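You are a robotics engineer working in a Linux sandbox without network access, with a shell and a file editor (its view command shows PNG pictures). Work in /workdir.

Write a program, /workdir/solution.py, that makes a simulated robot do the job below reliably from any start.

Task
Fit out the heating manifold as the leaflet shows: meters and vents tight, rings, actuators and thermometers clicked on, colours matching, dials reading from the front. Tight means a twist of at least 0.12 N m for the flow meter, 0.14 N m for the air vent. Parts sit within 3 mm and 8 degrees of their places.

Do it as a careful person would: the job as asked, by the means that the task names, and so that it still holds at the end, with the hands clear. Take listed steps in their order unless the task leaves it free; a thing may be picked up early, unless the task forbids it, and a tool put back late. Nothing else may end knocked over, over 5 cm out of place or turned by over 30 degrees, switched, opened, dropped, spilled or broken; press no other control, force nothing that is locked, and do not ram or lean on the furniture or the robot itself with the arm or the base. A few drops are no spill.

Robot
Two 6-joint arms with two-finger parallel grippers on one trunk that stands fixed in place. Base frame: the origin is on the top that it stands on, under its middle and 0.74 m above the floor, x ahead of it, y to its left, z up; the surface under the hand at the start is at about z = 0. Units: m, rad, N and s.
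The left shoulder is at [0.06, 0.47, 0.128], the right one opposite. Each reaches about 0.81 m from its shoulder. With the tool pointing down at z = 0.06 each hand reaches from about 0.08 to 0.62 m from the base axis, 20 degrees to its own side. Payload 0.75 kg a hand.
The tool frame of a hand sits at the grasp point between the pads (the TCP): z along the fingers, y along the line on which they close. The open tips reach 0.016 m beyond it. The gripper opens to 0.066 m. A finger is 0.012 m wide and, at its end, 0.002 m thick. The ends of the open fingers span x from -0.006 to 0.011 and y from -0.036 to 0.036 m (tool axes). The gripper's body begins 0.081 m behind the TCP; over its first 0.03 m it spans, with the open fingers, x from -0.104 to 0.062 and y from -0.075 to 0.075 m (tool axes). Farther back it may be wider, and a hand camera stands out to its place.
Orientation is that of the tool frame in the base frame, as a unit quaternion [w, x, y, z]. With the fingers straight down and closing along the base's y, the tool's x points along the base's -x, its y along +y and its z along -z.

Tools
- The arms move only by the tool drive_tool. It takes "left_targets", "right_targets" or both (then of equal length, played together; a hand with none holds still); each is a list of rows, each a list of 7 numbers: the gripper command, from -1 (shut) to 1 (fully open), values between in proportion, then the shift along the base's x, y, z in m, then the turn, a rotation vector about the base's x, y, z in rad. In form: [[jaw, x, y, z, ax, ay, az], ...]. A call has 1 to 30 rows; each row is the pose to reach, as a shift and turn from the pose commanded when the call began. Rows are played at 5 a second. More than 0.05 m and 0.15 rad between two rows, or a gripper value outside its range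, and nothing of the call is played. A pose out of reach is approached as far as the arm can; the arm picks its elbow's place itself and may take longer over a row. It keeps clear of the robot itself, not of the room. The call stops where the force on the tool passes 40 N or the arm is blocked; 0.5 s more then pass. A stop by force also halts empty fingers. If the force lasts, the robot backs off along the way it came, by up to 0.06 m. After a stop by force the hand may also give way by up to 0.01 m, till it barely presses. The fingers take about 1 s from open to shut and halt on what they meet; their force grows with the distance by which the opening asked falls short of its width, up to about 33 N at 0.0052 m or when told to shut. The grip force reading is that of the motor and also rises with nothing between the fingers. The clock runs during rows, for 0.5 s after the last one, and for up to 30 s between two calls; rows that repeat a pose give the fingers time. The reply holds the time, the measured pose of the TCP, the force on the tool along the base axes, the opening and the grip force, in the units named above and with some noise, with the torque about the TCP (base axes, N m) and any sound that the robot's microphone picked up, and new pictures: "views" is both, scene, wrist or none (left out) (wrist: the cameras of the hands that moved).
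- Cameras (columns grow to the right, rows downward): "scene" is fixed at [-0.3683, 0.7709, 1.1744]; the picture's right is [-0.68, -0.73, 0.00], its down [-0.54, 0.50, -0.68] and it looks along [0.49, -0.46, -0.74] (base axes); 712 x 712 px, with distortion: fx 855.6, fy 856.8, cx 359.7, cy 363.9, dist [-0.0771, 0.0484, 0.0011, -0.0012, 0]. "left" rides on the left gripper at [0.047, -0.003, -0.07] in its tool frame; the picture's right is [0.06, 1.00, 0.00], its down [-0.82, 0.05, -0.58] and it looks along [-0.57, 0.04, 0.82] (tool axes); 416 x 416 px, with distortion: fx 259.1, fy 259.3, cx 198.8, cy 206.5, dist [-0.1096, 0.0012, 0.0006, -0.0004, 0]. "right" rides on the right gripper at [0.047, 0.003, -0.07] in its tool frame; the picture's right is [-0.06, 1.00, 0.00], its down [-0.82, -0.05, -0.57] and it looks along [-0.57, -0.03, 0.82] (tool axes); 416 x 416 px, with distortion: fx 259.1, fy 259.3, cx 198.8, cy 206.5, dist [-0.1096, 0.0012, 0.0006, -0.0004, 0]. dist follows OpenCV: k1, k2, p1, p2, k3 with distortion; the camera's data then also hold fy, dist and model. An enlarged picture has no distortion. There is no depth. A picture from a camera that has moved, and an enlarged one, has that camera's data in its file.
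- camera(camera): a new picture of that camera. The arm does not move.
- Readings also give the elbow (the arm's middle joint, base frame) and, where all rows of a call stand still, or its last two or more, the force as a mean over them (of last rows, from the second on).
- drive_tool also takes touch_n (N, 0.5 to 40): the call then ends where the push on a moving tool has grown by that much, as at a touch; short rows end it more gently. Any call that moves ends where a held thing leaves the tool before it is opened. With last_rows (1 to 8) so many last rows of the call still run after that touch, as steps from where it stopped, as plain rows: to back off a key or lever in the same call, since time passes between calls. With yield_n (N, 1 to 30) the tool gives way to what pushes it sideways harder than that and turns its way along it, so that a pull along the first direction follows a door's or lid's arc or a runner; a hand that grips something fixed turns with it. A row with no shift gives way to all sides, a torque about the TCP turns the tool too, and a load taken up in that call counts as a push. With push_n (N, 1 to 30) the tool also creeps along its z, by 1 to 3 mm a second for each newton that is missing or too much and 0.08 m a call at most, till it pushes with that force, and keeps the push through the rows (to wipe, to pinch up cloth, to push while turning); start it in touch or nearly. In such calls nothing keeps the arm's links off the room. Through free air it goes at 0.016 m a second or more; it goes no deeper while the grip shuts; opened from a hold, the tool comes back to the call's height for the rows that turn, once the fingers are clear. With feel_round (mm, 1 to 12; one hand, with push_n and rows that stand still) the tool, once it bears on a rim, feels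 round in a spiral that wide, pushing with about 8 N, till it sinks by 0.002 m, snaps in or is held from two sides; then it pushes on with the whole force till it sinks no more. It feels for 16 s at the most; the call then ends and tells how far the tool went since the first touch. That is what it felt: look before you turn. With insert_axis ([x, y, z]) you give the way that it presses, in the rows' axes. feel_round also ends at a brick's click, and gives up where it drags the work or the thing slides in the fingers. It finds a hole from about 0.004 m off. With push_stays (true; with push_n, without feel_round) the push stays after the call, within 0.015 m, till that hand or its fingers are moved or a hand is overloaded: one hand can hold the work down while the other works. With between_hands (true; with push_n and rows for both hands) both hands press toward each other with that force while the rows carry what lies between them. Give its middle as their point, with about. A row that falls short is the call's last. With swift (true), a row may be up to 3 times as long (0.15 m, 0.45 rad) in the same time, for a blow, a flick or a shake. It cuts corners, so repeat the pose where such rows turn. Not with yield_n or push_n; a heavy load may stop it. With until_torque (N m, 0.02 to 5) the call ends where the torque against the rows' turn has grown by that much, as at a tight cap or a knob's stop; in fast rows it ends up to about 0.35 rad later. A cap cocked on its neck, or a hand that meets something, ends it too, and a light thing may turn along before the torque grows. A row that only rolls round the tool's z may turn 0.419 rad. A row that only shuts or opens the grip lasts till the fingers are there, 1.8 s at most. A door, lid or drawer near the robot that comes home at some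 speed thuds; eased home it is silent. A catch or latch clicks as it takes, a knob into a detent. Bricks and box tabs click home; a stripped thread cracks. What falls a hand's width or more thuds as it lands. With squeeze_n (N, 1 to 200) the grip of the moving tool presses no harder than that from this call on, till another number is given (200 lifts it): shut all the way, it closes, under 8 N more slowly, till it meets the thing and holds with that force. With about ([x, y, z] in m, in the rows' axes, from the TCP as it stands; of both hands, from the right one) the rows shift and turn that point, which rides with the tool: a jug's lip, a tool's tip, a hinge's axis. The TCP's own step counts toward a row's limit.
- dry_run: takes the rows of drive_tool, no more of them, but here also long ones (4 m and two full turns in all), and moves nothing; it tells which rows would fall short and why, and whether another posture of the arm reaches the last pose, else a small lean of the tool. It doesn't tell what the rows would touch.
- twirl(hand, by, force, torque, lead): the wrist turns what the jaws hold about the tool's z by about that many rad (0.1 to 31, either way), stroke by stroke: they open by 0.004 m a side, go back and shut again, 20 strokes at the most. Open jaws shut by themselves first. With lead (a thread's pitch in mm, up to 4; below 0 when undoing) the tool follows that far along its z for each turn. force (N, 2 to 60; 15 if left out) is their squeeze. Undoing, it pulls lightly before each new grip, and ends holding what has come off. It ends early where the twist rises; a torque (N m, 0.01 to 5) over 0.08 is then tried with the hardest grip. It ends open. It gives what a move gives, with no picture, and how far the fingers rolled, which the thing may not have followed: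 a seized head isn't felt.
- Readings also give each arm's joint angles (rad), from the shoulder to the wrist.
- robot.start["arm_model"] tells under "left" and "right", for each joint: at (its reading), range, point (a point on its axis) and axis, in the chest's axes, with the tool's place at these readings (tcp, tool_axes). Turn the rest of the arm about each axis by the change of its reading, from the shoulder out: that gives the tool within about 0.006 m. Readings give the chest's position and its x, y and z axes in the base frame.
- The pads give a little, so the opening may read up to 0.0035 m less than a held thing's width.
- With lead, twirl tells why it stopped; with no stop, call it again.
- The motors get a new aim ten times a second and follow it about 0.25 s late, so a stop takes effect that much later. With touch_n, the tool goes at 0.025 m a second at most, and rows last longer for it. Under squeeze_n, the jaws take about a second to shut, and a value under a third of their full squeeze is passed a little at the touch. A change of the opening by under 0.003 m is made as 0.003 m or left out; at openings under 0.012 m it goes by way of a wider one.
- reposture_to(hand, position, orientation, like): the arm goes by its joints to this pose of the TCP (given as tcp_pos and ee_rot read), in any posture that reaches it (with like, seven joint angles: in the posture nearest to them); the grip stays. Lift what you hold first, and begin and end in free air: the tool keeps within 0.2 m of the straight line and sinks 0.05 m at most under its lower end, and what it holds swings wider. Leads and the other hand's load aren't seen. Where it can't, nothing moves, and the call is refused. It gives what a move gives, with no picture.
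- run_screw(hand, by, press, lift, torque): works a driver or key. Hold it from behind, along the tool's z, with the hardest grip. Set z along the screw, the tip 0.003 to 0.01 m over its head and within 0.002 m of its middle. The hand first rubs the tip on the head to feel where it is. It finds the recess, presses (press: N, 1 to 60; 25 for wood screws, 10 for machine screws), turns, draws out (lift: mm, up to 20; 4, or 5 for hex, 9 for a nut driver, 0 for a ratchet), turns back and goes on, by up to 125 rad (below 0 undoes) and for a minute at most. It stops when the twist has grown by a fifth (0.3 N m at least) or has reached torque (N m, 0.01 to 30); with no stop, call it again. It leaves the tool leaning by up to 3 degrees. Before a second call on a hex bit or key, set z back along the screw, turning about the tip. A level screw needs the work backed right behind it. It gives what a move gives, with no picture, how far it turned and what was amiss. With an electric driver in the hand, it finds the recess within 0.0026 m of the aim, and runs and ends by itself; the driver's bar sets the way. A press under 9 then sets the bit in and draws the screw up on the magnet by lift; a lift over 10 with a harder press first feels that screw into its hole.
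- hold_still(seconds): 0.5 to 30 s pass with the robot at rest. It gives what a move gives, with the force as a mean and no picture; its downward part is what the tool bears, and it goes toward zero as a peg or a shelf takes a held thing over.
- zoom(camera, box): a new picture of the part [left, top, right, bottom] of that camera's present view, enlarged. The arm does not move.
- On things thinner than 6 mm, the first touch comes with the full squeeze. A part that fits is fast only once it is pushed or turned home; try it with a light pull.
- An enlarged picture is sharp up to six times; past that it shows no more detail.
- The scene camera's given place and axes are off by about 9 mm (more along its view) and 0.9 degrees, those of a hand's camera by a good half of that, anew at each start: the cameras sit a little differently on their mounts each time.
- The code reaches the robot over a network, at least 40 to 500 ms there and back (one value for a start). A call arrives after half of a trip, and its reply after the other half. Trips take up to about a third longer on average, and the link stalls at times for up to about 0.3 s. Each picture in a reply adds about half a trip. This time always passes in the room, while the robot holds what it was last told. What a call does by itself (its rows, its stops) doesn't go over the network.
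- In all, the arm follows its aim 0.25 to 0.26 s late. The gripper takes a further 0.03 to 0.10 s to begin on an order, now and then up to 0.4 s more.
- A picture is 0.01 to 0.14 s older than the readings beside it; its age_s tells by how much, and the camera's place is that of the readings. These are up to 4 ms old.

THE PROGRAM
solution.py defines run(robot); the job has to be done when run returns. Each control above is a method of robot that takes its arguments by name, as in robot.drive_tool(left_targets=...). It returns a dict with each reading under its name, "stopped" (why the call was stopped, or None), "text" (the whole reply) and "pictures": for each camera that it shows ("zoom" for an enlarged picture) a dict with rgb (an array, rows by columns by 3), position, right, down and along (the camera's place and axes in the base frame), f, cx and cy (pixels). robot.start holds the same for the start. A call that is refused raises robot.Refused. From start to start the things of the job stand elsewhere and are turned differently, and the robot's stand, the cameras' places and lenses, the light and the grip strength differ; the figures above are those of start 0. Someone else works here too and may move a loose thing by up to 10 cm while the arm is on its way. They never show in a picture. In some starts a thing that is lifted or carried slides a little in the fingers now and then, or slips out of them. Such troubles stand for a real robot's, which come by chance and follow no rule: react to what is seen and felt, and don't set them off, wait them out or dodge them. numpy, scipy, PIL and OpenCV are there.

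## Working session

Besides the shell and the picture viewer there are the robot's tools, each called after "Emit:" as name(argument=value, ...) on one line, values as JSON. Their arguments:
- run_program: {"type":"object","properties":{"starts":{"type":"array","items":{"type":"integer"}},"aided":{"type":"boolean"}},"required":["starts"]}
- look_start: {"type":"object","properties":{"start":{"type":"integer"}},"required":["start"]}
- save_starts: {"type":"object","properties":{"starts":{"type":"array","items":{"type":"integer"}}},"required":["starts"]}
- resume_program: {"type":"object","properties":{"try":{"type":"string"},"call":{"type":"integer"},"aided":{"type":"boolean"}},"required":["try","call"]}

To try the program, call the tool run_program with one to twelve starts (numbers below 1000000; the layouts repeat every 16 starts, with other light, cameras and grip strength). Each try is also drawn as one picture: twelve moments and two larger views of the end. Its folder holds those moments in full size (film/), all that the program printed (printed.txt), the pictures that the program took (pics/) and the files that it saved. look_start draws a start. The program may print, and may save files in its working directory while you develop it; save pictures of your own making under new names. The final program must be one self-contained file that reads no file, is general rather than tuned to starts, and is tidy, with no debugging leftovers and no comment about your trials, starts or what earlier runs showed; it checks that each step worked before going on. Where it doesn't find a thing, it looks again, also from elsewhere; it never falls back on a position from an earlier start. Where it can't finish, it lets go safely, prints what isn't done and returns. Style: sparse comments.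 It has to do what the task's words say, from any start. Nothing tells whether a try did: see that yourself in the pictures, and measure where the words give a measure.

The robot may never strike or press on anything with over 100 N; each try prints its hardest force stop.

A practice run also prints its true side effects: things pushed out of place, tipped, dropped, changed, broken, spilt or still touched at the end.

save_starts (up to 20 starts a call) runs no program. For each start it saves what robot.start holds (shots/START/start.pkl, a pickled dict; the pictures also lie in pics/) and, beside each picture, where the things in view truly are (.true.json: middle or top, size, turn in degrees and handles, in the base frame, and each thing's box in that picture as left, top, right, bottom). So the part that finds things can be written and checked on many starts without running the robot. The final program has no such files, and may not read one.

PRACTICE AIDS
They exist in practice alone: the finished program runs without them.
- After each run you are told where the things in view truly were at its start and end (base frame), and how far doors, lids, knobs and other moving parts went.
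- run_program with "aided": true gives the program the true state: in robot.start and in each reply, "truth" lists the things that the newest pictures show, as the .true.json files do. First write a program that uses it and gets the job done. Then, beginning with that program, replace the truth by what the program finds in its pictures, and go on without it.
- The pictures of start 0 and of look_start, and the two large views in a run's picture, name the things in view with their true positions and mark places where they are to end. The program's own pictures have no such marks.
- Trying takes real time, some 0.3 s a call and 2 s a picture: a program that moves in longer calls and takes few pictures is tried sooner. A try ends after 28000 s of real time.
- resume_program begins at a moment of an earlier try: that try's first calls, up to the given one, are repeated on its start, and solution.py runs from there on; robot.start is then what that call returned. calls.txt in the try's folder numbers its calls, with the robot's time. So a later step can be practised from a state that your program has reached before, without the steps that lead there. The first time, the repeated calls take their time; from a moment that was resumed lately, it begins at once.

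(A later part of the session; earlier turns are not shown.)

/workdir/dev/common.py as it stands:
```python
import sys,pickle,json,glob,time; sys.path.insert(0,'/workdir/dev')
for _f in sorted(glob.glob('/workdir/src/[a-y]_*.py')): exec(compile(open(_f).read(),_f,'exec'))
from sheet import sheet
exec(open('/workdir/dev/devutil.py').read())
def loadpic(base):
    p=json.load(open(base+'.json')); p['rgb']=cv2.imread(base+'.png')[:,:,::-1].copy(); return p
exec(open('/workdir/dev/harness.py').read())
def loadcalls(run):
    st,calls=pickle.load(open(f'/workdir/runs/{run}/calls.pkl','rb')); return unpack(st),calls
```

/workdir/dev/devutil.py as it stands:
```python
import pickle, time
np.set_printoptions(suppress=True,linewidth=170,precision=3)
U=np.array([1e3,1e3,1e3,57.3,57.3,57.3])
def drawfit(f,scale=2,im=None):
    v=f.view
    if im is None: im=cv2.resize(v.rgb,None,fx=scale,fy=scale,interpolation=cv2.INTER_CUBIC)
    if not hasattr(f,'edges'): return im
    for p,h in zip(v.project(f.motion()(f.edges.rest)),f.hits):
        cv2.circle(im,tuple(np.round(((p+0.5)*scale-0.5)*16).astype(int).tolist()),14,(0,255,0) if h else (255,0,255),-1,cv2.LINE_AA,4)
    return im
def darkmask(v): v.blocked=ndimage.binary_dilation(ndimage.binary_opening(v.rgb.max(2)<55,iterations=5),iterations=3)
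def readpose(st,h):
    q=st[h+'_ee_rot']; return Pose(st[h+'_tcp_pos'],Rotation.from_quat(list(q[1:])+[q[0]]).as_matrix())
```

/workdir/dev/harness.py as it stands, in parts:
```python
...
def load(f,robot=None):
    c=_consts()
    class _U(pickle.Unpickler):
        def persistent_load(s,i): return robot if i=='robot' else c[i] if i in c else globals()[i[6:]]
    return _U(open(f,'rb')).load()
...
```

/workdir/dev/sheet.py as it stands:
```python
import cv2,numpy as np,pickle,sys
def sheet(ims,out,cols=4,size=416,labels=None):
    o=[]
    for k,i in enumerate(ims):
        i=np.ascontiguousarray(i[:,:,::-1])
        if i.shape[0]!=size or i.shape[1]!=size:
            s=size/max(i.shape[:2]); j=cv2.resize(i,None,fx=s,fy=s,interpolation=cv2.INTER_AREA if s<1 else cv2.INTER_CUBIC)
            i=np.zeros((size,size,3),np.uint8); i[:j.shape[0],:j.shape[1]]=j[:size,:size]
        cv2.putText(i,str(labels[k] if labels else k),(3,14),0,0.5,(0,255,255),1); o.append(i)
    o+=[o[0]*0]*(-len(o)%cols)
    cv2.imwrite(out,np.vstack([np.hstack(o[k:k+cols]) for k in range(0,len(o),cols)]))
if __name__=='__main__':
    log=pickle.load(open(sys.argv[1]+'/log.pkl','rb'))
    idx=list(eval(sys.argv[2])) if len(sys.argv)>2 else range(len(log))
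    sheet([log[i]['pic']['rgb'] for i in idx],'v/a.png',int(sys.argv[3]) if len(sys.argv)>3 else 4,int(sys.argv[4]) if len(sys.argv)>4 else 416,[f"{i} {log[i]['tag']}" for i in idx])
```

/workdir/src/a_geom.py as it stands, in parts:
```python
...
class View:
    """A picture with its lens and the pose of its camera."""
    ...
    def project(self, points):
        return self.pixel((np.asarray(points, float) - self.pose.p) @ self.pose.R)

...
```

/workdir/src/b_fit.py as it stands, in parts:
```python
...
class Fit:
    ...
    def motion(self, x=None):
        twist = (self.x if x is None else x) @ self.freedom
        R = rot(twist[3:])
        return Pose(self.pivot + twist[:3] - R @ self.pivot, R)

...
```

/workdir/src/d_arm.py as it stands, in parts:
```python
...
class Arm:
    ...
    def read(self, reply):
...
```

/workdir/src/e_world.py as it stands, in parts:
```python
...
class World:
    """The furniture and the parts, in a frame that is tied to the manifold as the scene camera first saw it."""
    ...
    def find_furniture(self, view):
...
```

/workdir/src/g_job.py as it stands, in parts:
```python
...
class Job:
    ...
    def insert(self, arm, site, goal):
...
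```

Emit:
run_program(starts=[18,19,20,21,22,23,25,26,27,28,30,31], aided=true)

```text
start 18: the program ran to its end; ended at 5263 s after 2967 calls; force stops 0; side effects: wr actuator0 is still touched; picture: runs/029_start18/film.png
truly, at the start (base frame, m): lock collar middle [0.263, 0.373, 0.006], turned 156.0 degrees; lock collar middle [0.259, 0.27, 0.006], turned -166.0 degrees; lock collar middle [0.196, 0.245, 0.006], turned -73.0 degrees; lock collar middle [0.189, 0.533, 0.006], turned 108.0 degrees; flow meter middle [0.414, 0.468, 0.05], turned -91.0 degrees; valve adapter ring middle [0.178, -0.217, 0.006], turned -99.0 degrees; yellow actuator middle [0.13, -0.296, 0.026], turned -125.0 degrees; flow meter middle [0.414, 0.415, 0.05], turned -91.0 degrees; valve adapter ring middle [0.276, -0.345, 0.006], turned -88.0 degrees; green actuator middle [0.376, -0.217, 0.021], turned 11.0 degrees; flow meter middle [0.413, 0.362, 0.05], turned -91.0 degrees; valve adapter ring middle [0.269, -0.21, 0.006], turned -80.0 degrees; orange actuator middle [0.372, -0.404, 0.021], turned 59.0 degrees; flow meter middle [0.412, 0.309, 0.05], turned -91.0 degrees; valve adapter ring middle [0.305, -0.275, 0.006], turned -110.0 degrees; purple actuator middle [0.393, -0.29, 0.026], turned -105.0 degrees
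truly, at the end (base frame, m): lock collar middle [0.355, -0.013, 0.09], turned 37.0 degrees; lock collar middle [0.355, -0.068, 0.09], turned 68.0 degrees; lock collar middle [0.354, 0.043, 0.09], turned -30.0 degrees; flow meter middle [0.355, 0.098, 0.092], turned 179.0 degrees; yellow actuator middle [0.238, -0.68, 0.231], turned -158.0 degrees; flow meter middle [0.355, 0.043, 0.092], turned -160.0 degrees; green actuator middle [0.27, 0.043, 0.092], turned -29.0 degrees; flow meter middle [0.355, -0.012, 0.092], turned -25.0 degrees; valve adapter ring middle [0.27, 0.098, 0.068], turned -139.0 degrees; orange actuator middle [0.27, -0.012, 0.092], turned 42.0 degrees; flow meter middle [0.355, -0.067, 0.092], turned 60.0 degrees; purple actuator middle [0.27, -0.067, 0.092], turned -76.0 degrees; air vent middle [0.27, -0.123, 0.089], turned 108.0 degrees; red thermometer middle [0.355, 0.155, 0.078], turned -90.0 degrees; air vent middle [0.355, -0.123, 0.089], turned -177.0 degrees; blue thermometer middle [0.27, 0.155, 0.078], turned -90.0 degrees
calls 2967 pics 1006 sim 5263s real 4517s cpu 375s mishaps 56 NOT DONE lock collar for yellow NOT DONE yellow actuator on its valve NOT DONE lock collar for yellow NOT DONE yellow actuator on its valve

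start 19: the program ran to its end; ended at 9151 s after 4909 calls; force stops 0; side effects: none; picture: runs/029_start19/film.png
truly, at the start (base frame, m): lock collar middle [0.449, 0.44, 0.006], turned 16.0 degrees; lock collar middle [0.188, 0.312, 0.006], turned -124.0 degrees; lock collar middle [0.364, 0.141, 0.006], turned 166.0 degrees; lock collar middle [0.23, 0.525, 0.006], turned 46.0 degrees; flow meter middle [0.335, 0.449, 0.05], turned -85.0 degrees; valve adapter ring middle [0.082, -0.102, 0.006], turned -140.0 degrees; yellow actuator middle [0.076, -0.321, 0.026], turned -108.0 degrees; flow meter middle [0.34, 0.396, 0.05], turned -85.0 degrees; valve adapter ring middle [0.188, -0.259, 0.006], turned -106.0 degrees; green actuator middle [0.353, -0.227, 0.026], turned -126.0 degrees; flow meter middle [0.345, 0.344, 0.05], turned -85.0 degrees; orange actuator middle [0.177, -0.36, 0.026], turned -96.0 degrees; flow meter middle [0.35, 0.291, 0.05], turned -85.0 degrees; purple actuator middle [0.372, -0.301, 0.026], turned -75.0 degrees; air vent middle [0.276, 0.443, 0.047], turned -85.0 degrees; red thermometer middle [0.286, 0.338, 0.024], turned -85.0 degrees
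truly, at the end (base frame, m): lock collar middle [0.305, -0.012, 0.09], turned -122.0 degrees; lock collar middle [0.305, -0.067, 0.09], turned -137.0 degrees; lock collar middle [0.305, 0.098, 0.09], turned -50.0 degrees; lock collar middle [0.306, 0.042, 0.09], turned -35.0 degrees; flow meter middle [0.305, 0.098, 0.092], turned -175.0 degrees; yellow actuator middle [0.22, 0.097, 0.092], turned 102.0 degrees; flow meter middle [0.305, 0.042, 0.092], turned -132.0 degrees; valve adapter ring middle [0.22, -0.012, 0.068], turned -137.0 degrees; green actuator middle [0.266, 0.11, 0.03], turned 139.0 degrees; flow meter middle [0.305, -0.012, 0.092], turned -161.0 degrees; valve adapter ring middle [0.22, 0.043, 0.068], turned -37.0 degrees; orange actuator middle [0.015, 0.346, 0.021], turned -85.0 degrees; flow meter middle [0.305, -0.067, 0.092], turned -86.0 degrees; purple actuator middle [0.22, -0.068, 0.092], turned -45.0 degrees; air vent middle [0.22, -0.123, 0.089], turned 2.0 degrees; red thermometer middle [0.31, 0.24, 0.02], turned 88.0 degrees
calls 4909 pics 1970 sim 9151s real 7818s cpu 845s mishaps 105 NOT DONE adapter ring for purple NOT DONE green actuator on its valve NOT DONE orange actuator on its valve NOT DONE red thermometer on the supply bar NOT DONE green actuator on its valve NOT DONE orange actuator on its valve NOT DONE red thermometer on the supply bar

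start 20: the program ran to its end; ended at 11250 s after 6091 calls; force stops 0; side effects: none; picture: runs/029_start20/film.png
truly, at the start (base frame, m): lock collar middle [0.524, 0.462, 0.006], turned 42.0 degrees; lock collar middle [0.173, 0.29, 0.006], turned 76.0 degrees; lock collar middle [0.191, 0.146, 0.006], turned 160.0 degrees; lock collar middle [0.061, 0.308, 0.006], turned -129.0 degrees; flow meter middle [0.357, 0.435, 0.05], turned -108.0 degrees; valve adapter ring middle [0.167, -0.209, 0.006], turned -96.0 degrees; yellow actuator middle [0.209, -0.406, 0.026], turned -97.0 degrees; flow meter middle [0.341, 0.384, 0.05], turned -108.0 degrees; valve adapter ring middle [0.189, -0.314, 0.006], turned -115.0 degrees; green actuator middle [0.377, -0.279, 0.026], turned -78.0 degrees; flow meter middle [0.325, 0.334, 0.05], turned -108.0 degrees; valve adapter ring middle [0.314, -0.287, 0.006], turned -86.0 degrees; orange actuator middle [0.37, -0.438, 0.026], turned -108.0 degrees; flow meter middle [0.308, 0.284, 0.05], turned -108.0 degrees; valve adapter ring middle [0.317, -0.361, 0.006], turned -72.0 degrees; purple actuator middle [0.46, -0.374, 0.026], turned -75.0 degrees
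truly, at the end (base frame, m): lock collar middle [0.355, -0.007, 0.09], turned 162.0 degrees; lock collar middle [0.355, -0.118, 0.09], turned -134.0 degrees; lock collar middle [0.355, -0.063, 0.09], turned -21.0 degrees; flow meter middle [0.355, -0.007, 0.092], turned 133.0 degrees; yellow actuator middle [0.27, 0.047, 0.092], turned -157.0 degrees; flow meter middle [0.355, -0.063, 0.092], turned 89.0 degrees; green actuator middle [0.27, -0.007, 0.092], turned -93.0 degrees; flow meter middle [0.434, 0.598, 0.011], turned -87.0 degrees; orange actuator middle [0.368, -0.534, 0.026], turned 95.0 degrees; flow meter middle [0.355, -0.118, 0.092], turned -138.0 degrees; valve adapter ring middle [0.27, -0.063, 0.068], turned -57.0 degrees; purple actuator middle [0.27, -0.117, 0.092], turned 179.0 degrees; air vent middle [0.27, -0.173, 0.089], turned 140.0 degrees; red thermometer middle [0.355, 0.105, 0.078], turned -90.0 degrees; air vent middle [0.355, -0.173, 0.089], turned 152.0 degrees; blue thermometer middle [0.27, 0.105, 0.078], turned -91.0 degrees
calls 6091 pics 2332 sim 11250s real 9498s cpu 1169s mishaps 38 NOT DONE flow meter for yellow NOT DONE green actuator on its valve NOT DONE orange actuator on its valve NOT DONE flow meter for yellow NOT DONE orange actuator on its valve

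start 21: the program ran to its end; ended at 27 s after 11 calls; force stops 0; side effects: none; picture: runs/029_start21/film.png
truly, at the start (base frame, m): lock collar middle [0.237, 0.46, 0.006], turned -151.0 degrees; lock collar middle [0.195, 0.359, 0.006], turned -134.0 degrees; lock collar middle [0.464, 0.139, 0.006], turned 61.0 degrees; flow meter middle [0.392, 0.378, 0.05], turned -99.0 degrees; valve adapter ring middle [0.134, -0.265, 0.006], turned -74.0 degrees; yellow actuator middle [0.226, -0.41, 0.021], turned -179.0 degrees; flow meter middle [0.384, 0.325, 0.05], turned -99.0 degrees; valve adapter ring middle [0.154, -0.333, 0.006], turned -91.0 degrees; green actuator middle [0.389, -0.255, 0.026], turned -84.0 degrees; flow meter middle [0.376, 0.273, 0.05], turned -99.0 degrees; valve adapter ring middle [0.245, -0.273, 0.006], turned -136.0 degrees; orange actuator middle [0.419, -0.411, 0.026], turned -81.0 degrees; flow meter middle [0.369, 0.22, 0.05], turned -99.0 degrees; valve adapter ring middle [0.272, -0.344, 0.006], turned -101.0 degrees; purple actuator middle [0.319, -0.407, 0.026], turned -68.0 degrees; air vent middle [0.333, 0.387, 0.047], turned -99.0 degrees
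truly, at the end (base frame, m): lock collar middle [0.237, 0.46, 0.006], turned -151.0 degrees; lock collar middle [0.195, 0.359, 0.006], turned -134.0 degrees; lock collar middle [0.144, 0.296, 0.006], turned -20.0 degrees; lock collar middle [0.464, 0.139, 0.006], turned 61.0 degrees; flow meter middle [0.392, 0.378, 0.05], turned -99.0 degrees; valve adapter ring middle [0.134, -0.265, 0.006], turned -74.0 degrees; yellow actuator middle [0.226, -0.41, 0.021], turned -179.0 degrees; flow meter middle [0.384, 0.325, 0.05], turned -99.0 degrees; valve adapter ring middle [0.154, -0.333, 0.006], turned -91.0 degrees; green actuator middle [0.389, -0.255, 0.026], turned -84.0 degrees; flow meter middle [0.376, 0.273, 0.05], turned -99.0 degrees; valve adapter ring middle [0.245, -0.273, 0.006], turned -136.0 degrees; orange actuator middle [0.419, -0.411, 0.026], turned -81.0 degrees; flow meter middle [0.369, 0.22, 0.05], turned -99.0 degrees; valve adapter ring middle [0.272, -0.344, 0.006], turned -101.0 degrees; purple actuator middle [0.319, -0.407, 0.026], turned -68.0 degrees
calls 11 pics 3 sim 27s real 37s cpu 6s mishaps 0

start 22: the program ran to its end; ended at 1999 s after 1378 calls; force stops 0; side effects: none; picture: runs/029_start22/film.png
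truly, at the start (base frame, m): lock collar middle [0.413, 0.526, 0.006], turned 43.0 degrees; lock collar middle [0.431, 0.633, 0.006], turned 39.0 degrees; lock collar middle [0.12, 0.589, 0.006], turned -148.0 degrees; lock collar middle [0.164, 0.779, 0.006], turned 89.0 degrees; flow meter middle [0.268, 0.643, 0.05], turned -81.0 degrees; valve adapter ring middle [0.118, 0.016, 0.006], turned -108.0 degrees; yellow actuator middle [0.092, -0.162, 0.026], turned -122.0 degrees; flow meter middle [0.276, 0.59, 0.05], turned -81.0 degrees; valve adapter ring middle [0.171, -0.133, 0.006], turned 26.0 degrees; green actuator middle [0.441, -0.009, 0.026], turned -118.0 degrees; flow meter middle [0.283, 0.538, 0.05], turned -81.0 degrees; valve adapter ring middle [0.195, -0.029, 0.006], turned -93.0 degrees; orange actuator middle [0.199, -0.213, 0.021], turned 81.0 degrees; flow meter middle [0.291, 0.485, 0.05], turned -81.0 degrees; valve adapter ring middle [0.246, -0.085, 0.006], turned -76.0 degrees; purple actuator middle [0.402, -0.107, 0.026], turned -94.0 degrees
truly, at the end (base frame, m): lock collar middle [0.305, 0.132, 0.09], turned 59.0 degrees; lock collar middle [0.304, 0.243, 0.09], turned -110.0 degrees; lock collar middle [0.305, 0.187, 0.09], turned 32.0 degrees; lock collar middle [0.164, 0.779, 0.006], turned 89.0 degrees; flow meter middle [0.305, 0.243, 0.092], turned 179.0 degrees; yellow actuator middle [0.22, 0.297, 0.092], turned -62.0 degrees; flow meter middle [0.305, 0.187, 0.092], turned 98.0 degrees; green actuator middle [0.22, 0.243, 0.092], turned 77.0 degrees; flow meter middle [0.305, 0.132, 0.092], turned -112.0 degrees; orange actuator middle [0.22, 0.187, 0.092], turned 28.0 degrees; flow meter middle [0.379, 0.136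, 0.011], turned 16.0 degrees; purple actuator middle [0.22, 0.133, 0.092], turned 70.0 degrees; air vent middle [0.305, 0.077, 0.089], turned -80.0 degrees; red thermometer middle [0.305, 0.355, 0.078], turned -92.0 degrees; air vent middle [0.323, 0.417, 0.018], turned -155.0 degrees; blue thermometer middle [0.22, 0.355, 0.078], turned -92.0 degrees
calls 1378 pics 333 sim 1999s real 2117s cpu 236s mishaps 56 NOT DONE flow meter for yellow NOT DONE air vent on the return bar NOT DONE flow meter for yellow NOT DONE air vent on the return bar

start 23: the program ran to its end; ended at 2538 s after 2107 calls; force stops 0; side effects: none; picture: runs/029_start23/film.png
truly, at the start (base frame, m): lock collar middle [0.141, 0.104, 0.006], turned 6.0 degrees; lock collar middle [0.558, 0.39, 0.006], turned 94.0 degrees; lock collar middle [0.52, 0.313, 0.006], turned 45.0 degrees; lock collar middle [0.181, -0.088, 0.006], turned 168.0 degrees; flow meter middle [0.4, 0.386, 0.05], turned -101.0 degrees; valve adapter ring middle [0.204, -0.289, 0.006], turned -122.0 degrees; yellow actuator middle [0.223, -0.454, 0.026], turned -86.0 degrees; flow meter middle [0.389, 0.334, 0.05], turned -101.0 degrees; valve adapter ring middle [0.099, -0.322, 0.006], turned -64.0 degrees; green actuator middle [0.402, -0.285, 0.026], turned -79.0 degrees; flow meter middle [0.379, 0.282, 0.05], turned -101.0 degrees; valve adapter ring middle [0.277, -0.268, 0.006], turned -76.0 degrees; orange actuator middle [0.307, -0.412, 0.026], turned -79.0 degrees; flow meter middle [0.369, 0.23, 0.05], turned -101.0 degrees; valve adapter ring middle [0.29, -0.348, 0.006], turned -89.0 degrees; purple actuator middle [0.473, -0.324, 0.026], turned -80.0 degrees
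truly, at the end (base frame, m): lock collar middle [0.355, -0.118, 0.09], turned 20.0 degrees; lock collar middle [0.558, 0.39, 0.006], turned 94.0 degrees; lock collar middle [0.52, 0.313, 0.006], turned 45.0 degrees; lock collar middle [0.355, -0.063, 0.09], turned -146.0 degrees; flow meter middle [0.355, -0.063, 0.092], turned -175.0 degrees; valve adapter ring middle [0.27, 0.047, 0.068], turned 133.0 degrees; yellow actuator middle [0.27, 0.048, 0.092], turned -31.0 degrees; flow meter middle [0.502, 0.23, 0.011], turned -111.0 degrees; green actuator middle [0.27, -0.008, 0.092], turned -49.0 degrees; flow meter middle [0.355, -0.118, 0.092], turned -117.0 degrees; orange actuator middle [0.27, -0.063, 0.092], turned -34.0 degrees; flow meter middle [0.113, 0.242, 0.011], turned -168.0 degrees; purple actuator middle [0.27, -0.118, 0.092], turned 34.0 degrees; air vent middle [0.355, -0.173, 0.089], turned -161.0 degrees; red thermometer middle [0.355, 0.105, 0.078], turned -90.0 degrees; air vent middle [0.059, 0.339, 0.014], turned 90.0 degrees
calls 2107 pics 687 sim 2538s real 2886s cpu 388s mishaps 61 NOT DONE flow meter for green NOT DONE flow meter for yellow NOT DONE air vent on the return bar NOT DONE lock collar for purple NOT DONE flow meter for green NOT DONE flow meter for yellow NOT DONE air vent on the return bar

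start 25: the program ran to its end; ended at 4971 s after 3061 calls; force stops 1, the hardest at 47 N; side effects: none; picture: runs/029_start25/film.png
truly, at the start (base frame, m): lock collar middle [0.027, 0.254, 0.006], turned -130.0 degrees; lock collar middle [0.275, 0.22, 0.006], turned 87.0 degrees; lock collar middle [0.162, 0.147, 0.006], turned 173.0 degrees; lock collar middle [0.202, 0.463, 0.006], turned 153.0 degrees; flow meter middle [0.42, 0.414, 0.05], turned -76.0 degrees; valve adapter ring middle [0.172, -0.259, 0.006], turned -89.0 degrees; yellow actuator middle [0.139, -0.323, 0.026], turned -66.0 degrees; flow meter middle [0.433, 0.363, 0.05], turned -76.0 degrees; valve adapter ring middle [0.236, -0.29, 0.006], turned -116.0 degrees; green actuator middle [0.366, -0.276, 0.026], turned -76.0 degrees; flow meter middle [0.447, 0.311, 0.05], turned -76.0 degrees; valve adapter ring middle [0.303, -0.254, 0.006], turned -92.0 degrees; orange actuator middle [0.299, -0.47, 0.021], turned 61.0 degrees; flow meter middle [0.46, 0.26, 0.05], turned -76.0 degrees; valve adapter ring middle [0.308, -0.349, 0.006], turned -110.0 degrees; purple actuator middle [0.392, -0.394, 0.026], turned -121.0 degrees
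truly, at the end (base frame, m): lock collar middle [0.355, -0.007, 0.09], turned -132.0 degrees; lock collar middle [0.354, -0.063, 0.09], turned -20.0 degrees; lock collar middle [0.355, -0.118, 0.09], turned -167.0 degrees; lock collar middle [0.202, 0.463, 0.006], turned 153.0 degrees; flow meter middle [0.355, -0.007, 0.092], turned 135.0 degrees; yellow actuator middle [0.27, 0.048, 0.092], turned -142.0 degrees; flow meter middle [0.461, 0.225, 0.011], turned 105.0 degrees; green actuator middle [0.27, -0.007, 0.092], turned -31.0 degrees; flow meter middle [0.355, -0.062, 0.092], turned -115.0 degrees; orange actuator middle [0.27, -0.062, 0.092], turned 72.0 degrees; flow meter middle [0.355, -0.117, 0.092], turned -97.0 degrees; purple actuator middle [0.27, -0.117, 0.092], turned -76.0 degrees; air vent middle [0.27, -0.173, 0.089], turned -140.0 degrees; red thermometer middle [0.368, 0.187, 0.02], turned 36.0 degrees; air vent middle [0.355, -0.173, 0.089], turned -117.0 degrees; blue thermometer middle [0.27, 0.105, 0.078], turned -90.0 degrees
calls 3061 pics 1118 sim 4971s real 4616s cpu 517s mishaps 64 NOT DONE flow meter for yellow NOT DONE red thermometer on the supply bar NOT DONE flow meter for yellow NOT DONE red thermometer on the supply bar

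start 26: the program ran to its end; ended at 8886 s after 4904 calls; force stops 0; side effects: wr odd enamel mug was pushed out of place; picture: runs/029_start26/film.png
truly, at the start (base frame, m): lock collar middle [0.132, 0.29, 0.006], turned 100.0 degrees; lock collar middle [0.151, 0.08, 0.006], turned 166.0 degrees; lock collar middle [0.239, 0.393, 0.006], turned 17.0 degrees; lock collar middle [0.428, 0.161, 0.006], turned -99.0 degrees; flow meter middle [0.417, 0.499, 0.05], turned -87.0 degrees; valve adapter ring middle [0.143, -0.109, 0.006], turned -58.0 degrees; yellow actuator middle [0.262, -0.39, 0.026], turned -94.0 degrees; flow meter middle [0.42, 0.446, 0.05], turned -87.0 degrees; valve adapter ring middle [0.168, -0.301, 0.006], turned -51.0 degrees; green actuator middle [0.447, -0.21, 0.026], turned -61.0 degrees; flow meter middle [0.423, 0.393, 0.05], turned -87.0 degrees; valve adapter ring middle [0.307, -0.205, 0.006], turned -89.0 degrees; orange actuator middle [0.419, -0.402, 0.026], turned -86.0 degrees; flow meter middle [0.425, 0.34, 0.05], turned -87.0 degrees; valve adapter ring middle [0.298, -0.281, 0.006], turned 94.0 degrees; purple actuator middle [0.426, -0.318, 0.026], turned -89.0 degrees
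truly, at the end (base frame, m): lock collar middle [0.355, 0.043, 0.09], turned -30.0 degrees; lock collar middle [0.355, -0.067, 0.09], turned -178.0 degrees; lock collar middle [0.239, 0.393, 0.006], turned 17.0 degrees; lock collar middle [0.355, -0.012, 0.09], turned 35.0 degrees; flow meter middle [0.339, 0.621, 0.011], turned -65.0 degrees; valve adapter ring middle [0.27, -0.012, 0.068], turned 163.0 degrees; yellow actuator middle [0.27, 0.098, 0.092], turned 86.0 degrees; flow meter middle [0.355, -0.012, 0.092], turned -148.0 degrees; green actuator middle [0.27, 0.043, 0.092], turned -31.0 degrees; flow meter middle [0.355, -0.067, 0.092], turned 160.0 degrees; orange actuator middle [0.318, -0.045, 0.068], turned -36.0 degrees; flow meter middle [0.355, 0.043, 0.092], turned 128.0 degrees; valve adapter ring middle [0.231, -0.244, 0.018], turned 138.0 degrees; purple actuator middle [0.426, -0.318, 0.026], turned -89.0 degrees; air vent middle [0.27, -0.123, 0.089], turned 176.0 degrees; red thermometer middle [0.355, 0.155, 0.078], turned -91.0 degrees
calls 4904 pics 1725 sim 8886s real 8035s cpu 1102s mishaps 42 NOT DONE flow meter for yellow NOT DONE adapter ring for purple NOT DONE orange actuator on its valve NOT DONE flow meter for yellow NOT DONE adapter ring for purple NOT DONE orange actuator on its valve

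start 27: the program ran to its end; ended at 1820 s after 1360 calls; force stops 0; side effects: none; picture: runs/029_start27/film.png
truly, at the start (base frame, m): lock collar middle [0.162, 0.255, 0.006], turned 46.0 degrees; lock collar middle [0.604, 0.357, 0.006], turned 56.0 degrees; lock collar middle [0.468, 0.549, 0.006], turned -64.0 degrees; lock collar middle [0.16, -0.06, 0.006], turned 22.0 degrees; flow meter middle [0.376, 0.463, 0.05], turned -100.0 degrees; valve adapter ring middle [0.201, -0.214, 0.006], turned -104.0 degrees; yellow actuator middle [0.137, -0.253, 0.026], turned -80.0 degrees; flow meter middle [0.367, 0.411, 0.05], turned -100.0 degrees; valve adapter ring middle [0.241, -0.305, 0.006], turned -98.0 degrees; green actuator middle [0.425, -0.222, 0.021], turned 137.0 degrees; flow meter middle [0.358, 0.359, 0.05], turned -100.0 degrees; valve adapter ring middle [0.305, -0.208, 0.006], turned -75.0 degrees; orange actuator middle [0.269, -0.396, 0.026], turned -95.0 degrees; flow meter middle [0.349, 0.306, 0.05], turned -100.0 degrees; valve adapter ring middle [0.34, -0.286, 0.006], turned -90.0 degrees; purple actuator middle [0.4, -0.344, 0.026], turned -86.0 degrees
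truly, at the end (base frame, m): lock collar middle [0.355, -0.012, 0.09], turned -29.0 degrees; lock collar middle [0.308, 0.192, 0.01], turned -162.0 degrees; lock collar middle [0.355, 0.043, 0.09], turned 161.0 degrees; lock collar middle [0.355, -0.068, 0.09], turned 36.0 degrees; flow meter middle [0.355, 0.043, 0.092], turned 140.0 degrees; yellow actuator middle [0.27, 0.098, 0.092], turned 35.0 degrees; flow meter middle [0.355, -0.012, 0.092], turned 95.0 degrees; green actuator middle [0.27, 0.043, 0.092], turned -46.0 degrees; flow meter middle [0.394, 0.303, 0.011], turned -35.0 degrees; orange actuator middle [0.27, -0.013, 0.092], turned -65.0 degrees; flow meter middle [0.355, -0.068, 0.092], turned 166.0 degrees; purple actuator middle [0.27, -0.068, 0.092], turned -57.0 degrees; air vent middle [0.27, -0.123, 0.089], turned 176.0 degrees; red thermometer middle [0.355, 0.155, 0.078], turned -91.0 degrees; air vent middle [0.355, -0.123, 0.089], turned 169.0 degrees; blue thermometer middle [0.27, 0.155, 0.078], turned -90.0 degrees
calls 1360 pics 311 sim 1820s real 1994s cpu 195s mishaps 31 NOT DONE flow meter for yellow NOT DONE flow meter for yellow

start 28: the program ran to its end; ended at 16472 s after 7411 calls; force stops 1, the hardest at 42 N; side effects: none; picture: runs/029_start28/film.png
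truly, at the start (base frame, m): lock collar middle [0.429, 0.313, 0.006], turned 157.0 degrees; lock collar middle [0.436, 0.501, 0.006], turned 114.0 degrees; lock collar middle [0.187, 0.393, 0.006], turned -11.0 degrees; lock collar middle [0.166, 0.275, 0.006], turned 2.0 degrees; flow meter middle [0.32, 0.404, 0.05], turned -83.0 degrees; valve adapter ring middle [0.247, -0.252, 0.006], turned -82.0 degrees; yellow actuator middle [0.229, -0.455, 0.026], turned -115.0 degrees; flow meter middle [0.327, 0.352, 0.05], turned -83.0 degrees; valve adapter ring middle [0.181, -0.357, 0.006], turned 108.0 degrees; green actuator middle [0.404, -0.251, 0.026], turned -76.0 degrees; flow meter middle [0.333, 0.299, 0.05], turned -83.0 degrees; valve adapter ring middle [0.36, -0.32, 0.006], turned -117.0 degrees; orange actuator middle [0.447, -0.329, 0.021], turned -60.0 degrees; flow meter middle [0.339, 0.247, 0.05], turned -83.0 degrees; valve adapter ring middle [0.26, -0.312, 0.006], turned -98.0 degrees; purple actuator middle [0.307, -0.404, 0.026], turned -105.0 degrees
truly, at the end (base frame, m): lock collar middle [0.354, -0.063, 0.09], turned -13.0 degrees; lock collar middle [0.355, -0.007, 0.09], turned -21.0 degrees; lock collar middle [0.355, -0.117, 0.09], turned -28.0 degrees; flow meter middle [0.355, 0.048, 0.092], turned 174.0 degrees; yellow actuator middle [0.27, 0.048, 0.092], turned -160.0 degrees; flow meter middle [0.355, -0.007, 0.092], turned -124.0 degrees; valve adapter ring middle [0.27, -0.063, 0.068], turned 107.0 degrees; green actuator middle [0.42, -0.15, 0.026], turned -78.0 degrees; flow meter middle [0.355, -0.063, 0.092], turned -99.0 degrees; valve adapter ring middle [0.27, -0.007, 0.068], turned -117.0 degrees; orange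 actuator middle [0.344, -0.257, 0.026], turned -174.0 degrees; flow meter middle [0.355, -0.117, 0.092], turned -93.0 degrees; purple actuator middle [0.27, -0.118, 0.092], turned -60.0 degrees; red thermometer middle [0.355, 0.105, 0.078], turned -90.0 degrees; air vent middle [0.355, -0.173, 0.089], turned -97.0 degrees; blue thermometer middle [0.27, 0.105, 0.078], turned -90.0 degrees
calls 7411 pics 3482 sim 16472s real 12322s cpu 1118s mishaps 90 NOT DONE lock collar for yellow NOT DONE green actuator on its valve NOT DONE orange actuator on its valve NOT DONE lock collar for yellow NOT DONE green actuator on its valve NOT DONE orange actuator on its valve

start 30: the program ran to its end; ended at 2828 s after 1814 calls; force stops 0; side effects: none; picture: runs/029_start30/film.png
truly, at the start (base frame, m): lock collar middle [0.25, 0.434, 0.006], turned 3.0 degrees; lock collar middle [0.136, 0.193, 0.006], turned -180.0 degrees; lock collar middle [0.463, 0.15, 0.006], turned 161.0 degrees; lock collar middle [0.103, 0.343, 0.006], turned -121.0 degrees; flow meter middle [0.489, 0.399, 0.05], turned -95.0 degrees; valve adapter ring middle [0.14, -0.255, 0.006], turned -117.0 degrees; yellow actuator middle [0.161, -0.344, 0.021], turned 145.0 degrees; flow meter middle [0.484, 0.347, 0.05], turned -95.0 degrees; valve adapter ring middle [0.238, -0.328, 0.006], turned -124.0 degrees; green actuator middle [0.382, -0.264, 0.026], turned -76.0 degrees; flow meter middle [0.48, 0.294, 0.05], turned -95.0 degrees; valve adapter ring middle [0.316, -0.288, 0.006], turned -80.0 degrees; orange actuator middle [0.354, -0.466, 0.021], turned -175.0 degrees; flow meter middle [0.475, 0.241, 0.05], turned -95.0 degrees; valve adapter ring middle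 [0.241, -0.256, 0.006], turned -74.0 degrees; purple actuator middle [0.422, -0.376, 0.026], turned -112.0 degrees
truly, at the end (base frame, m): lock collar middle [0.355, -0.007, 0.09], turned -125.0 degrees; lock collar middle [0.355, -0.117, 0.09], turned -165.0 degrees; lock collar middle [0.156, 0.187, 0.013], turned 69.0 degrees; lock collar middle [0.355, -0.063, 0.09], turned 136.0 degrees; flow meter middle [0.355, -0.007, 0.092], turned 146.0 degrees; yellow actuator middle [0.161, -0.344, 0.021], turned 145.0 degrees; flow meter middle [0.355, -0.063, 0.092], turned -82.0 degrees; green actuator middle [0.27, -0.007, 0.092], turned -128.0 degrees; flow meter middle [0.401, 0.047, 0.011], turned 10.0 degrees; orange actuator middle [0.27, -0.063, 0.092], turned 11.0 degrees; flow meter middle [0.355, -0.117, 0.092], turned -93.0 degrees; valve adapter ring middle [0.27, 0.047, 0.068], turned 19.0 degrees; purple actuator middle [0.27, -0.118, 0.092], turned 93.0 degrees; air vent middle [0.27, -0.173, 0.089], turned -170.0 degrees; red thermometer middle [0.355, 0.105, 0.078], turned -89.0 degrees; air vent middle [0.355, -0.173, 0.089], turned -105.0 degrees
calls 1814 pics 391 sim 2828s real 2796s cpu 277s mishaps 58 NOT DONE flow meter for yellow NOT DONE yellow actuator on its valve NOT DONE flow meter for yellow NOT DONE yellow actuator on its valve

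start 31: the program ran to its end; ended at 5082 s after 2889 calls; force stops 1, the hardest at 40 N; side effects: wr adapter2 is still touched; picture: runs/029_start31/film.png
truly, at the start (base frame, m): lock collar middle [0.425, 0.602, 0.006], turned 156.0 degrees; lock collar middle [0.488, 0.385, 0.006], turned 40.0 degrees; lock collar middle [0.333, 0.613, 0.006], turned 149.0 degrees; lock collar middle [0.162, 0.155, 0.006], turned -97.0 degrees; flow meter middle [0.389, 0.481, 0.05], turned -126.0 degrees; valve adapter ring middle [0.153, -0.108, 0.006], turned -124.0 degrees; yellow actuator middle [0.127, -0.317, 0.026], turned -86.0 degrees; flow meter middle [0.358, 0.438, 0.05], turned -126.0 degrees; valve adapter ring middle [0.188, -0.221, 0.006], turned -125.0 degrees; green actuator middle [0.368, -0.159, 0.026], turned -94.0 degrees; flow meter middle [0.327, 0.396, 0.05], turned -126.0 degrees; valve adapter ring middle [0.297, -0.168, 0.006], turned -127.0 degrees; orange actuator middle [0.447, -0.329, 0.026], turned -66.0 degrees; flow meter middle [0.296, 0.353, 0.05], turned -126.0 degrees; valve adapter ring middle [0.286, -0.289, 0.006], turned -57.0 degrees; purple actuator middle [0.371, -0.27, 0.026], turned -95.0 degrees
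truly, at the end (base frame, m): lock collar middle [0.355, 0.038, 0.09], turned 5.0 degrees; lock collar middle [0.343, 0.353, 0.012], turned 69.0 degrees; lock collar middle [0.355, 0.092, 0.09], turned -1.0 degrees; lock collar middle [0.355, -0.018, 0.09], turned -163.0 degrees; flow meter middle [0.355, 0.092, 0.092], turned 98.0 degrees; valve adapter ring middle [0.27, 0.147, 0.068], turned -110.0 degrees; yellow actuator middle [0.127, -0.317, 0.026], turned -86.0 degrees; flow meter middle [0.355, 0.038, 0.092], turned 101.0 degrees; valve adapter ring middle [0.3, -0.007, 0.01], turned -19.0 degrees; green actuator middle [0.368, -0.159, 0.026], turned -94.0 degrees; flow meter middle [0.279, 0.356, 0.039], turned 172.0 degrees; valve adapter ring middle [0.202, 0.116, 0.458], turned 98.0 degrees; orange actuator middle [0.447, -0.329, 0.026], turned -66.0 degrees; flow meter middle [0.355, -0.018, 0.092], turned -148.0 degrees; valve adapter ring middle [0.27, 0.093, 0.068], turned -162.0 degrees; purple actuator middle [0.371, -0.27, 0.026], turned -95.0 degrees
calls 2889 pics 848 sim 5082s real 4773s cpu 568s mishaps 214 NOT DONE flow meter for yellow NOT DONE adapter ring for orange NOT DONE adapter ring for purple NOT DONE yellow actuator on its valve NOT DONE green actuator on its valve NOT DONE red thermometer on the supply bar NOT DONE blue thermometer on the return bar NOT DONE flow meter for yellow NOT DONE adapter ring for orange NOT DONE adapter ring for purple NOT DONE yellow actuator on its valve NOT DONE green actuator on its valve NOT DONE red thermometer on the supply bar NOT DONE blue thermometer on the return bar
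```

```bash
cd /workdir; ls runs | tail -13; cat runs/029_start21/log.txt | cut -c1-200; for r in runs/029_start*; do echo $r $(grep -c DROP $r/log.txt); done; grep -h PRINT runs/029_*/log.txt | sed -E 's/^\[[^]]*\] //; s/(yellow|green|orange|purple|red|blue) //; s/row [0-9]+/row/' | cut -c1-150 | sort | uniq -c | sort -rn | head -50
```

```text
028_start0
029_start18
029_start19
029_start20
029_start21
029_start22
029_start23
029_start25
029_start26
029_start27
029_start28
029_start30
029_start31
[5 11s] furniture False []
[8 18s] furniture False []
[11 27s] furniture False []
[11 27s] PRINT Nothing is fitted: the manifold or its leaflet was not found
[11 27s] cpu {'way': 0, 'refine': 1, 'find_furniture': 5}
runs/029_start18 5
runs/029_start19 13
runs/029_start20 11
runs/029_start21 0
runs/029_start22 6
runs/029_start23 7
runs/029_start25 14
runs/029_start26 12
runs/029_start27 7
runs/029_start28 11
runs/029_start30 9
runs/029_start31 6
    256 PRINT Trying again after: no free way
    147 PRINT Trying again after: no actuator can be taken
    108 PRINT Trying again after: no flow meter can be taken
    101 PRINT Trying again after: test drop
     48 PRINT Trying again after: no lock collar can be taken
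     47 PRINT Trying again after: no thermometer can be taken
     36 PRINT Trying again after: no air vent can be taken
     28 PRINT Trying again after: no adapter ring can be taken
     24 PRINT Trying again after: the hand did not get to the actuator
     13 PRINT Not done: actuator on its valve
     10 PRINT Not done: lock collar for yellow
      9 PRINT Trying again after: the adapter ring is not where it was seen
      8 PRINT Not done: flow meter for yellow
      3 PRINT Not done: thermometer on the supply bar
      2 PRINT Trying again after: the actuator is not where it was seen
      2 PRINT Not done: air vent on the return bar
      2 PRINT Not done: adapter ring for purple
      1 PRINT Trying again after: the thermometer is not where it was seen
      1 PRINT Trying again after: the flow meter is not where it was seen
      1 PRINT Trying again after: the air vent is not where it was seen
      1 PRINT Trying again after: the adapter ring stuck on its way
      1 PRINT Trying again after: the adapter ring caught on the rim
      1 PRINT Trying again after: the actuator has left the fingers
      1 PRINT Trying again after: stopped in row (right hand): the force on the tool passed its limit at 42 N (the readings are from after the stop); the comm
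      1 PRINT Trying again after: stopped in row (left hand): the held thing left the tool; the commanded pose is now the measuone
      1 PRINT Trying again after: stopped in row (left hand): the force on the tool passed its limit at 47 N (the readings are from after the stop); the comma
      1 PRINT Nothing is fitted: the manifold or its leaflet was not found
      1 PRINT Not done: thermometer on the return bar
      1 PRINT Not done: lock collar for green
      1 PRINT Not done: flow meter for green
      1 PRINT Not done: adapter ring for orange
      1 PRINT Could not draw back: stopped in row (right hand): the held thing left the tool; the commanded pose is now the measuone
```

```bash
cd /workdir; export OMP_NUM_THREADS=1 OPENBLAS_NUM_THREADS=1; ls runs/029_start21 runs/029_start21/pics; cat > dev/k2.py <<'EOF'
import sys; sys.path.insert(0,'/workdir/dev')
from common import *
_loc=locate
def locate(*a):
    f,p=_loc(*a); print(f.count,round(f.share,2),p.p.round(3),round(p.yaw,2)); return f,p
for f in sorted(glob.glob('runs/029_start21/pics/*scene.png')):
    v=View(loadpic(f[:-4])); w=World(); print(f,w.find_furniture(v))
rgb=v.rgb.copy(); b=rgb.copy(); b[v.blocked]=(255,0,0)
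cv2.imwrite('v/a.png',np.hstack([rgb,b])[:,:,::-1])
EOF
python dev/k2.py
```

```text
runs/029_start21:
calls.pkl
calls.txt
film
film.png
log.txt
pics
printed.txt
solution.py
v

runs/029_start21/pics:
000_left.json
000_left.png
000_right.json
000_right.png
000_scene.json
000_scene.png
007_scene.json
007_scene.png
011_scene.json
011_scene.png
015_scene.json
015_scene.png
runs/029_start21/pics/000_scene.png False
runs/029_start21/pics/007_scene.png False
runs/029_start21/pics/011_scene.png False
runs/029_start21/pics/015_scene.png False
```

View /workdir/v/a.png

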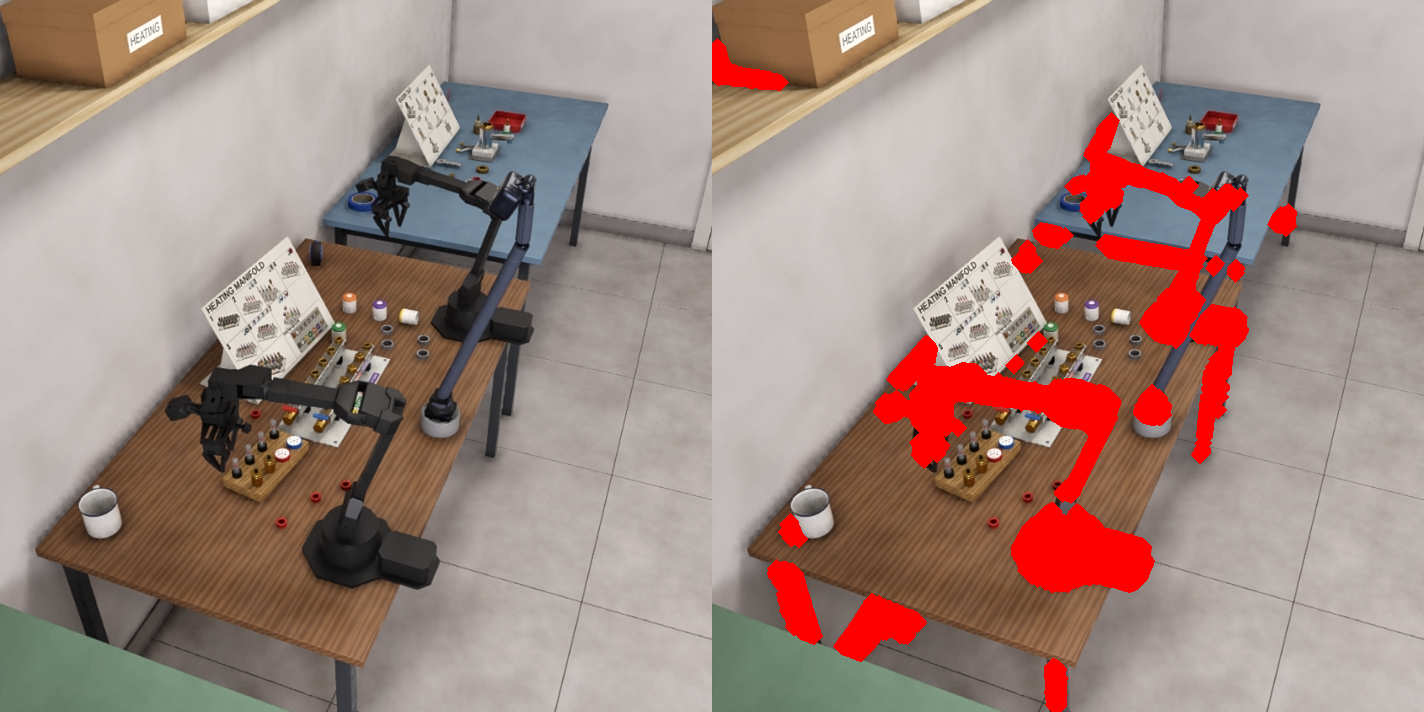

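```bash
cd /workdir; export OMP_NUM_THREADS=1 OPENBLAS_NUM_THREADS=1; cat dev/devutil.py | head -40; cat > dev/k2.py <<'EOF'
exec(open('/workdir/dev/common.py').read())
_loc=locate
def locate(*a):
    f,p=_loc(*a); print(f.count,round(f.share,2),p.p.round(3),round(p.yaw,2)); L.append((f,p)); return f,p
ims=[]
for f in sorted(glob.glob('runs/029_start21/pics/*scene.png'))[1:3]:
    L=[]; v=View(loadpic(f[:-4])); w=World(); print(f,w.find_furniture(v),v.given.p,v.f)
    ims.append(v.rgb.copy())
    for fit,p in L:
        uv=v.project(fit.motion()(fit.edges.rest))
        for q,h in zip(uv,fit.hits): ims[-1][int(q[1]+.5),int(q[0]+.5)]=(0,255,0) if h else (255,0,255)
cv2.imwrite('v/a.png',np.hstack([cv2.resize(i[200:560,150:500],None,fx=2,fy=2) for i in ims])[:,:,::-1])
EOF
python dev/k2.py; for r in runs/02[579]_start*; do echo $r $(grep -m1 furniture $r/log.txt | cut -c1-20) $(python -c "
import json;p=json.load(open('$r/pics/000_scene.json'));print([round(x,2) for x in p['position']],round(p['f']))"); done
```

```text
import pickle, time
np.set_printoptions(suppress=True,linewidth=170,precision=3)
U=np.array([1e3,1e3,1e3,57.3,57.3,57.3])
def drawfit(f,scale=2,im=None):
    v=f.view
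    if im is None: im=cv2.resize(v.rgb,None,fx=scale,fy=scale,interpolation=cv2.INTER_CUBIC)
    if not hasattr(f,'edges'): return im
    for p,h in zip(v.project(f.motion()(f.edges.rest)),f.hits):
        cv2.circle(im,tuple(np.round(((p+0.5)*scale-0.5)*16).astype(int).tolist()),14,(0,255,0) if h else (255,0,255),-1,cv2.LINE_AA,4)
    return im
def darkmask(v): v.blocked=ndimage.binary_dilation(ndimage.binary_opening(v.rgb.max(2)<55,iterations=5),iterations=3)
def readpose(st,h):
    q=st[h+'_ee_rot']; return Pose(st[h+'_tcp_pos'],Rotation.from_quat(list(q[1:])+[q[0]]).as_matrix())
161 0.65 [ 0.284 -0.004 -0.003] 0.0
runs/029_start21/pics/007_scene.png False [-0.458  1.687  1.543] [887.5 888.8]
180 0.65 [ 0.284 -0.006 -0.004] 0.01
runs/029_start21/pics/011_scene.png False [-0.458  1.687  1.543] [887.5 888.8]
runs/025_start0 [5 9s] furniture Tru [-0.37, 0.77, 1.17] 856
runs/025_start11 [5 8s] furniture Tru [-0.26, -0.47, 0.89] 602
runs/025_start3 [5 13s] furniture Tr [-0.2, -0.56, 0.82] 632
runs/025_start6 [5 8s] furniture Tru [0.06, 1.09, 0.76] 593
runs/027_start0 [5 9s] furniture Tru [-0.37, 0.77, 1.17] 856
runs/027_start1 [5 12s] furniture Tr [-0.12, -0.92, 1.07] 888
runs/027_start10 [5 12s] furniture Tr [-0.76, 1.17, 1.11] 888
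runs/027_start12 [5 13s] furniture Tr [-0.19, -0.09, 1.5] 797
runs/027_start13 [5 8s] furniture Tru [-0.25, -0.42, 0.96] 750
runs/027_start14 [5 13s] furniture Tr [-0.24, 0.71, 0.55] 570
runs/027_start2 [5 12s] furniture Tr [0.01, -0.55, 0.93] 681
runs/027_start4 [5 14s] furniture Tr [-0.24, -0.49, 0.9] 556
runs/027_start5 [5 13s] furniture Tr [-0.33, -0.93, 0.97] 888
runs/027_start7 [5 13s] furniture Tr [-0.38, -0.78, 1.18] 888
runs/027_start8 [5 8s] furniture Tru [-0.34, -0.45, 0.91] 672
runs/027_start9 [5 14s] furniture Tr [-0.19, 1.15, 1.45] 888
runs/029_start18 [5 13s] furniture Tr [-0.17, -0.77, 1.15] 888
runs/029_start19 [5 9s] furniture Tru [-0.16, -0.93, 1.04] 888
runs/029_start20 [5 12s] furniture Tr [-0.38, -0.66, 1.17] 888
runs/029_start21 [5 11s] furniture Fa [-0.46, 1.69, 1.54] 888
runs/029_start22 [5 8s] furniture Tru [-0.32, 1.33, 1.54] 888
runs/029_start23 [5 13s] furniture Tr [-0.53, 1.06, 0.56] 698
runs/029_start25 [5 12s] furniture Tr [-0.12, 0.72, 1.29] 832
runs/029_start26 [5 12s] furniture Tr [-0.57, 1.09, 1.35] 888
runs/029_start27 [5 8s] furniture Tru [-0.28, -0.61, 1.27] 866
runs/029_start28 [5 15s] furniture Tr [-0.52, -1.12, 1.34] 888
runs/029_start30 [5 13s] furniture Tr [-0.26, -0.78, 1.12] 799
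runs/029_start31 [5 9s] furniture Tru [-0.1, -0.51, 0.98] 684
```

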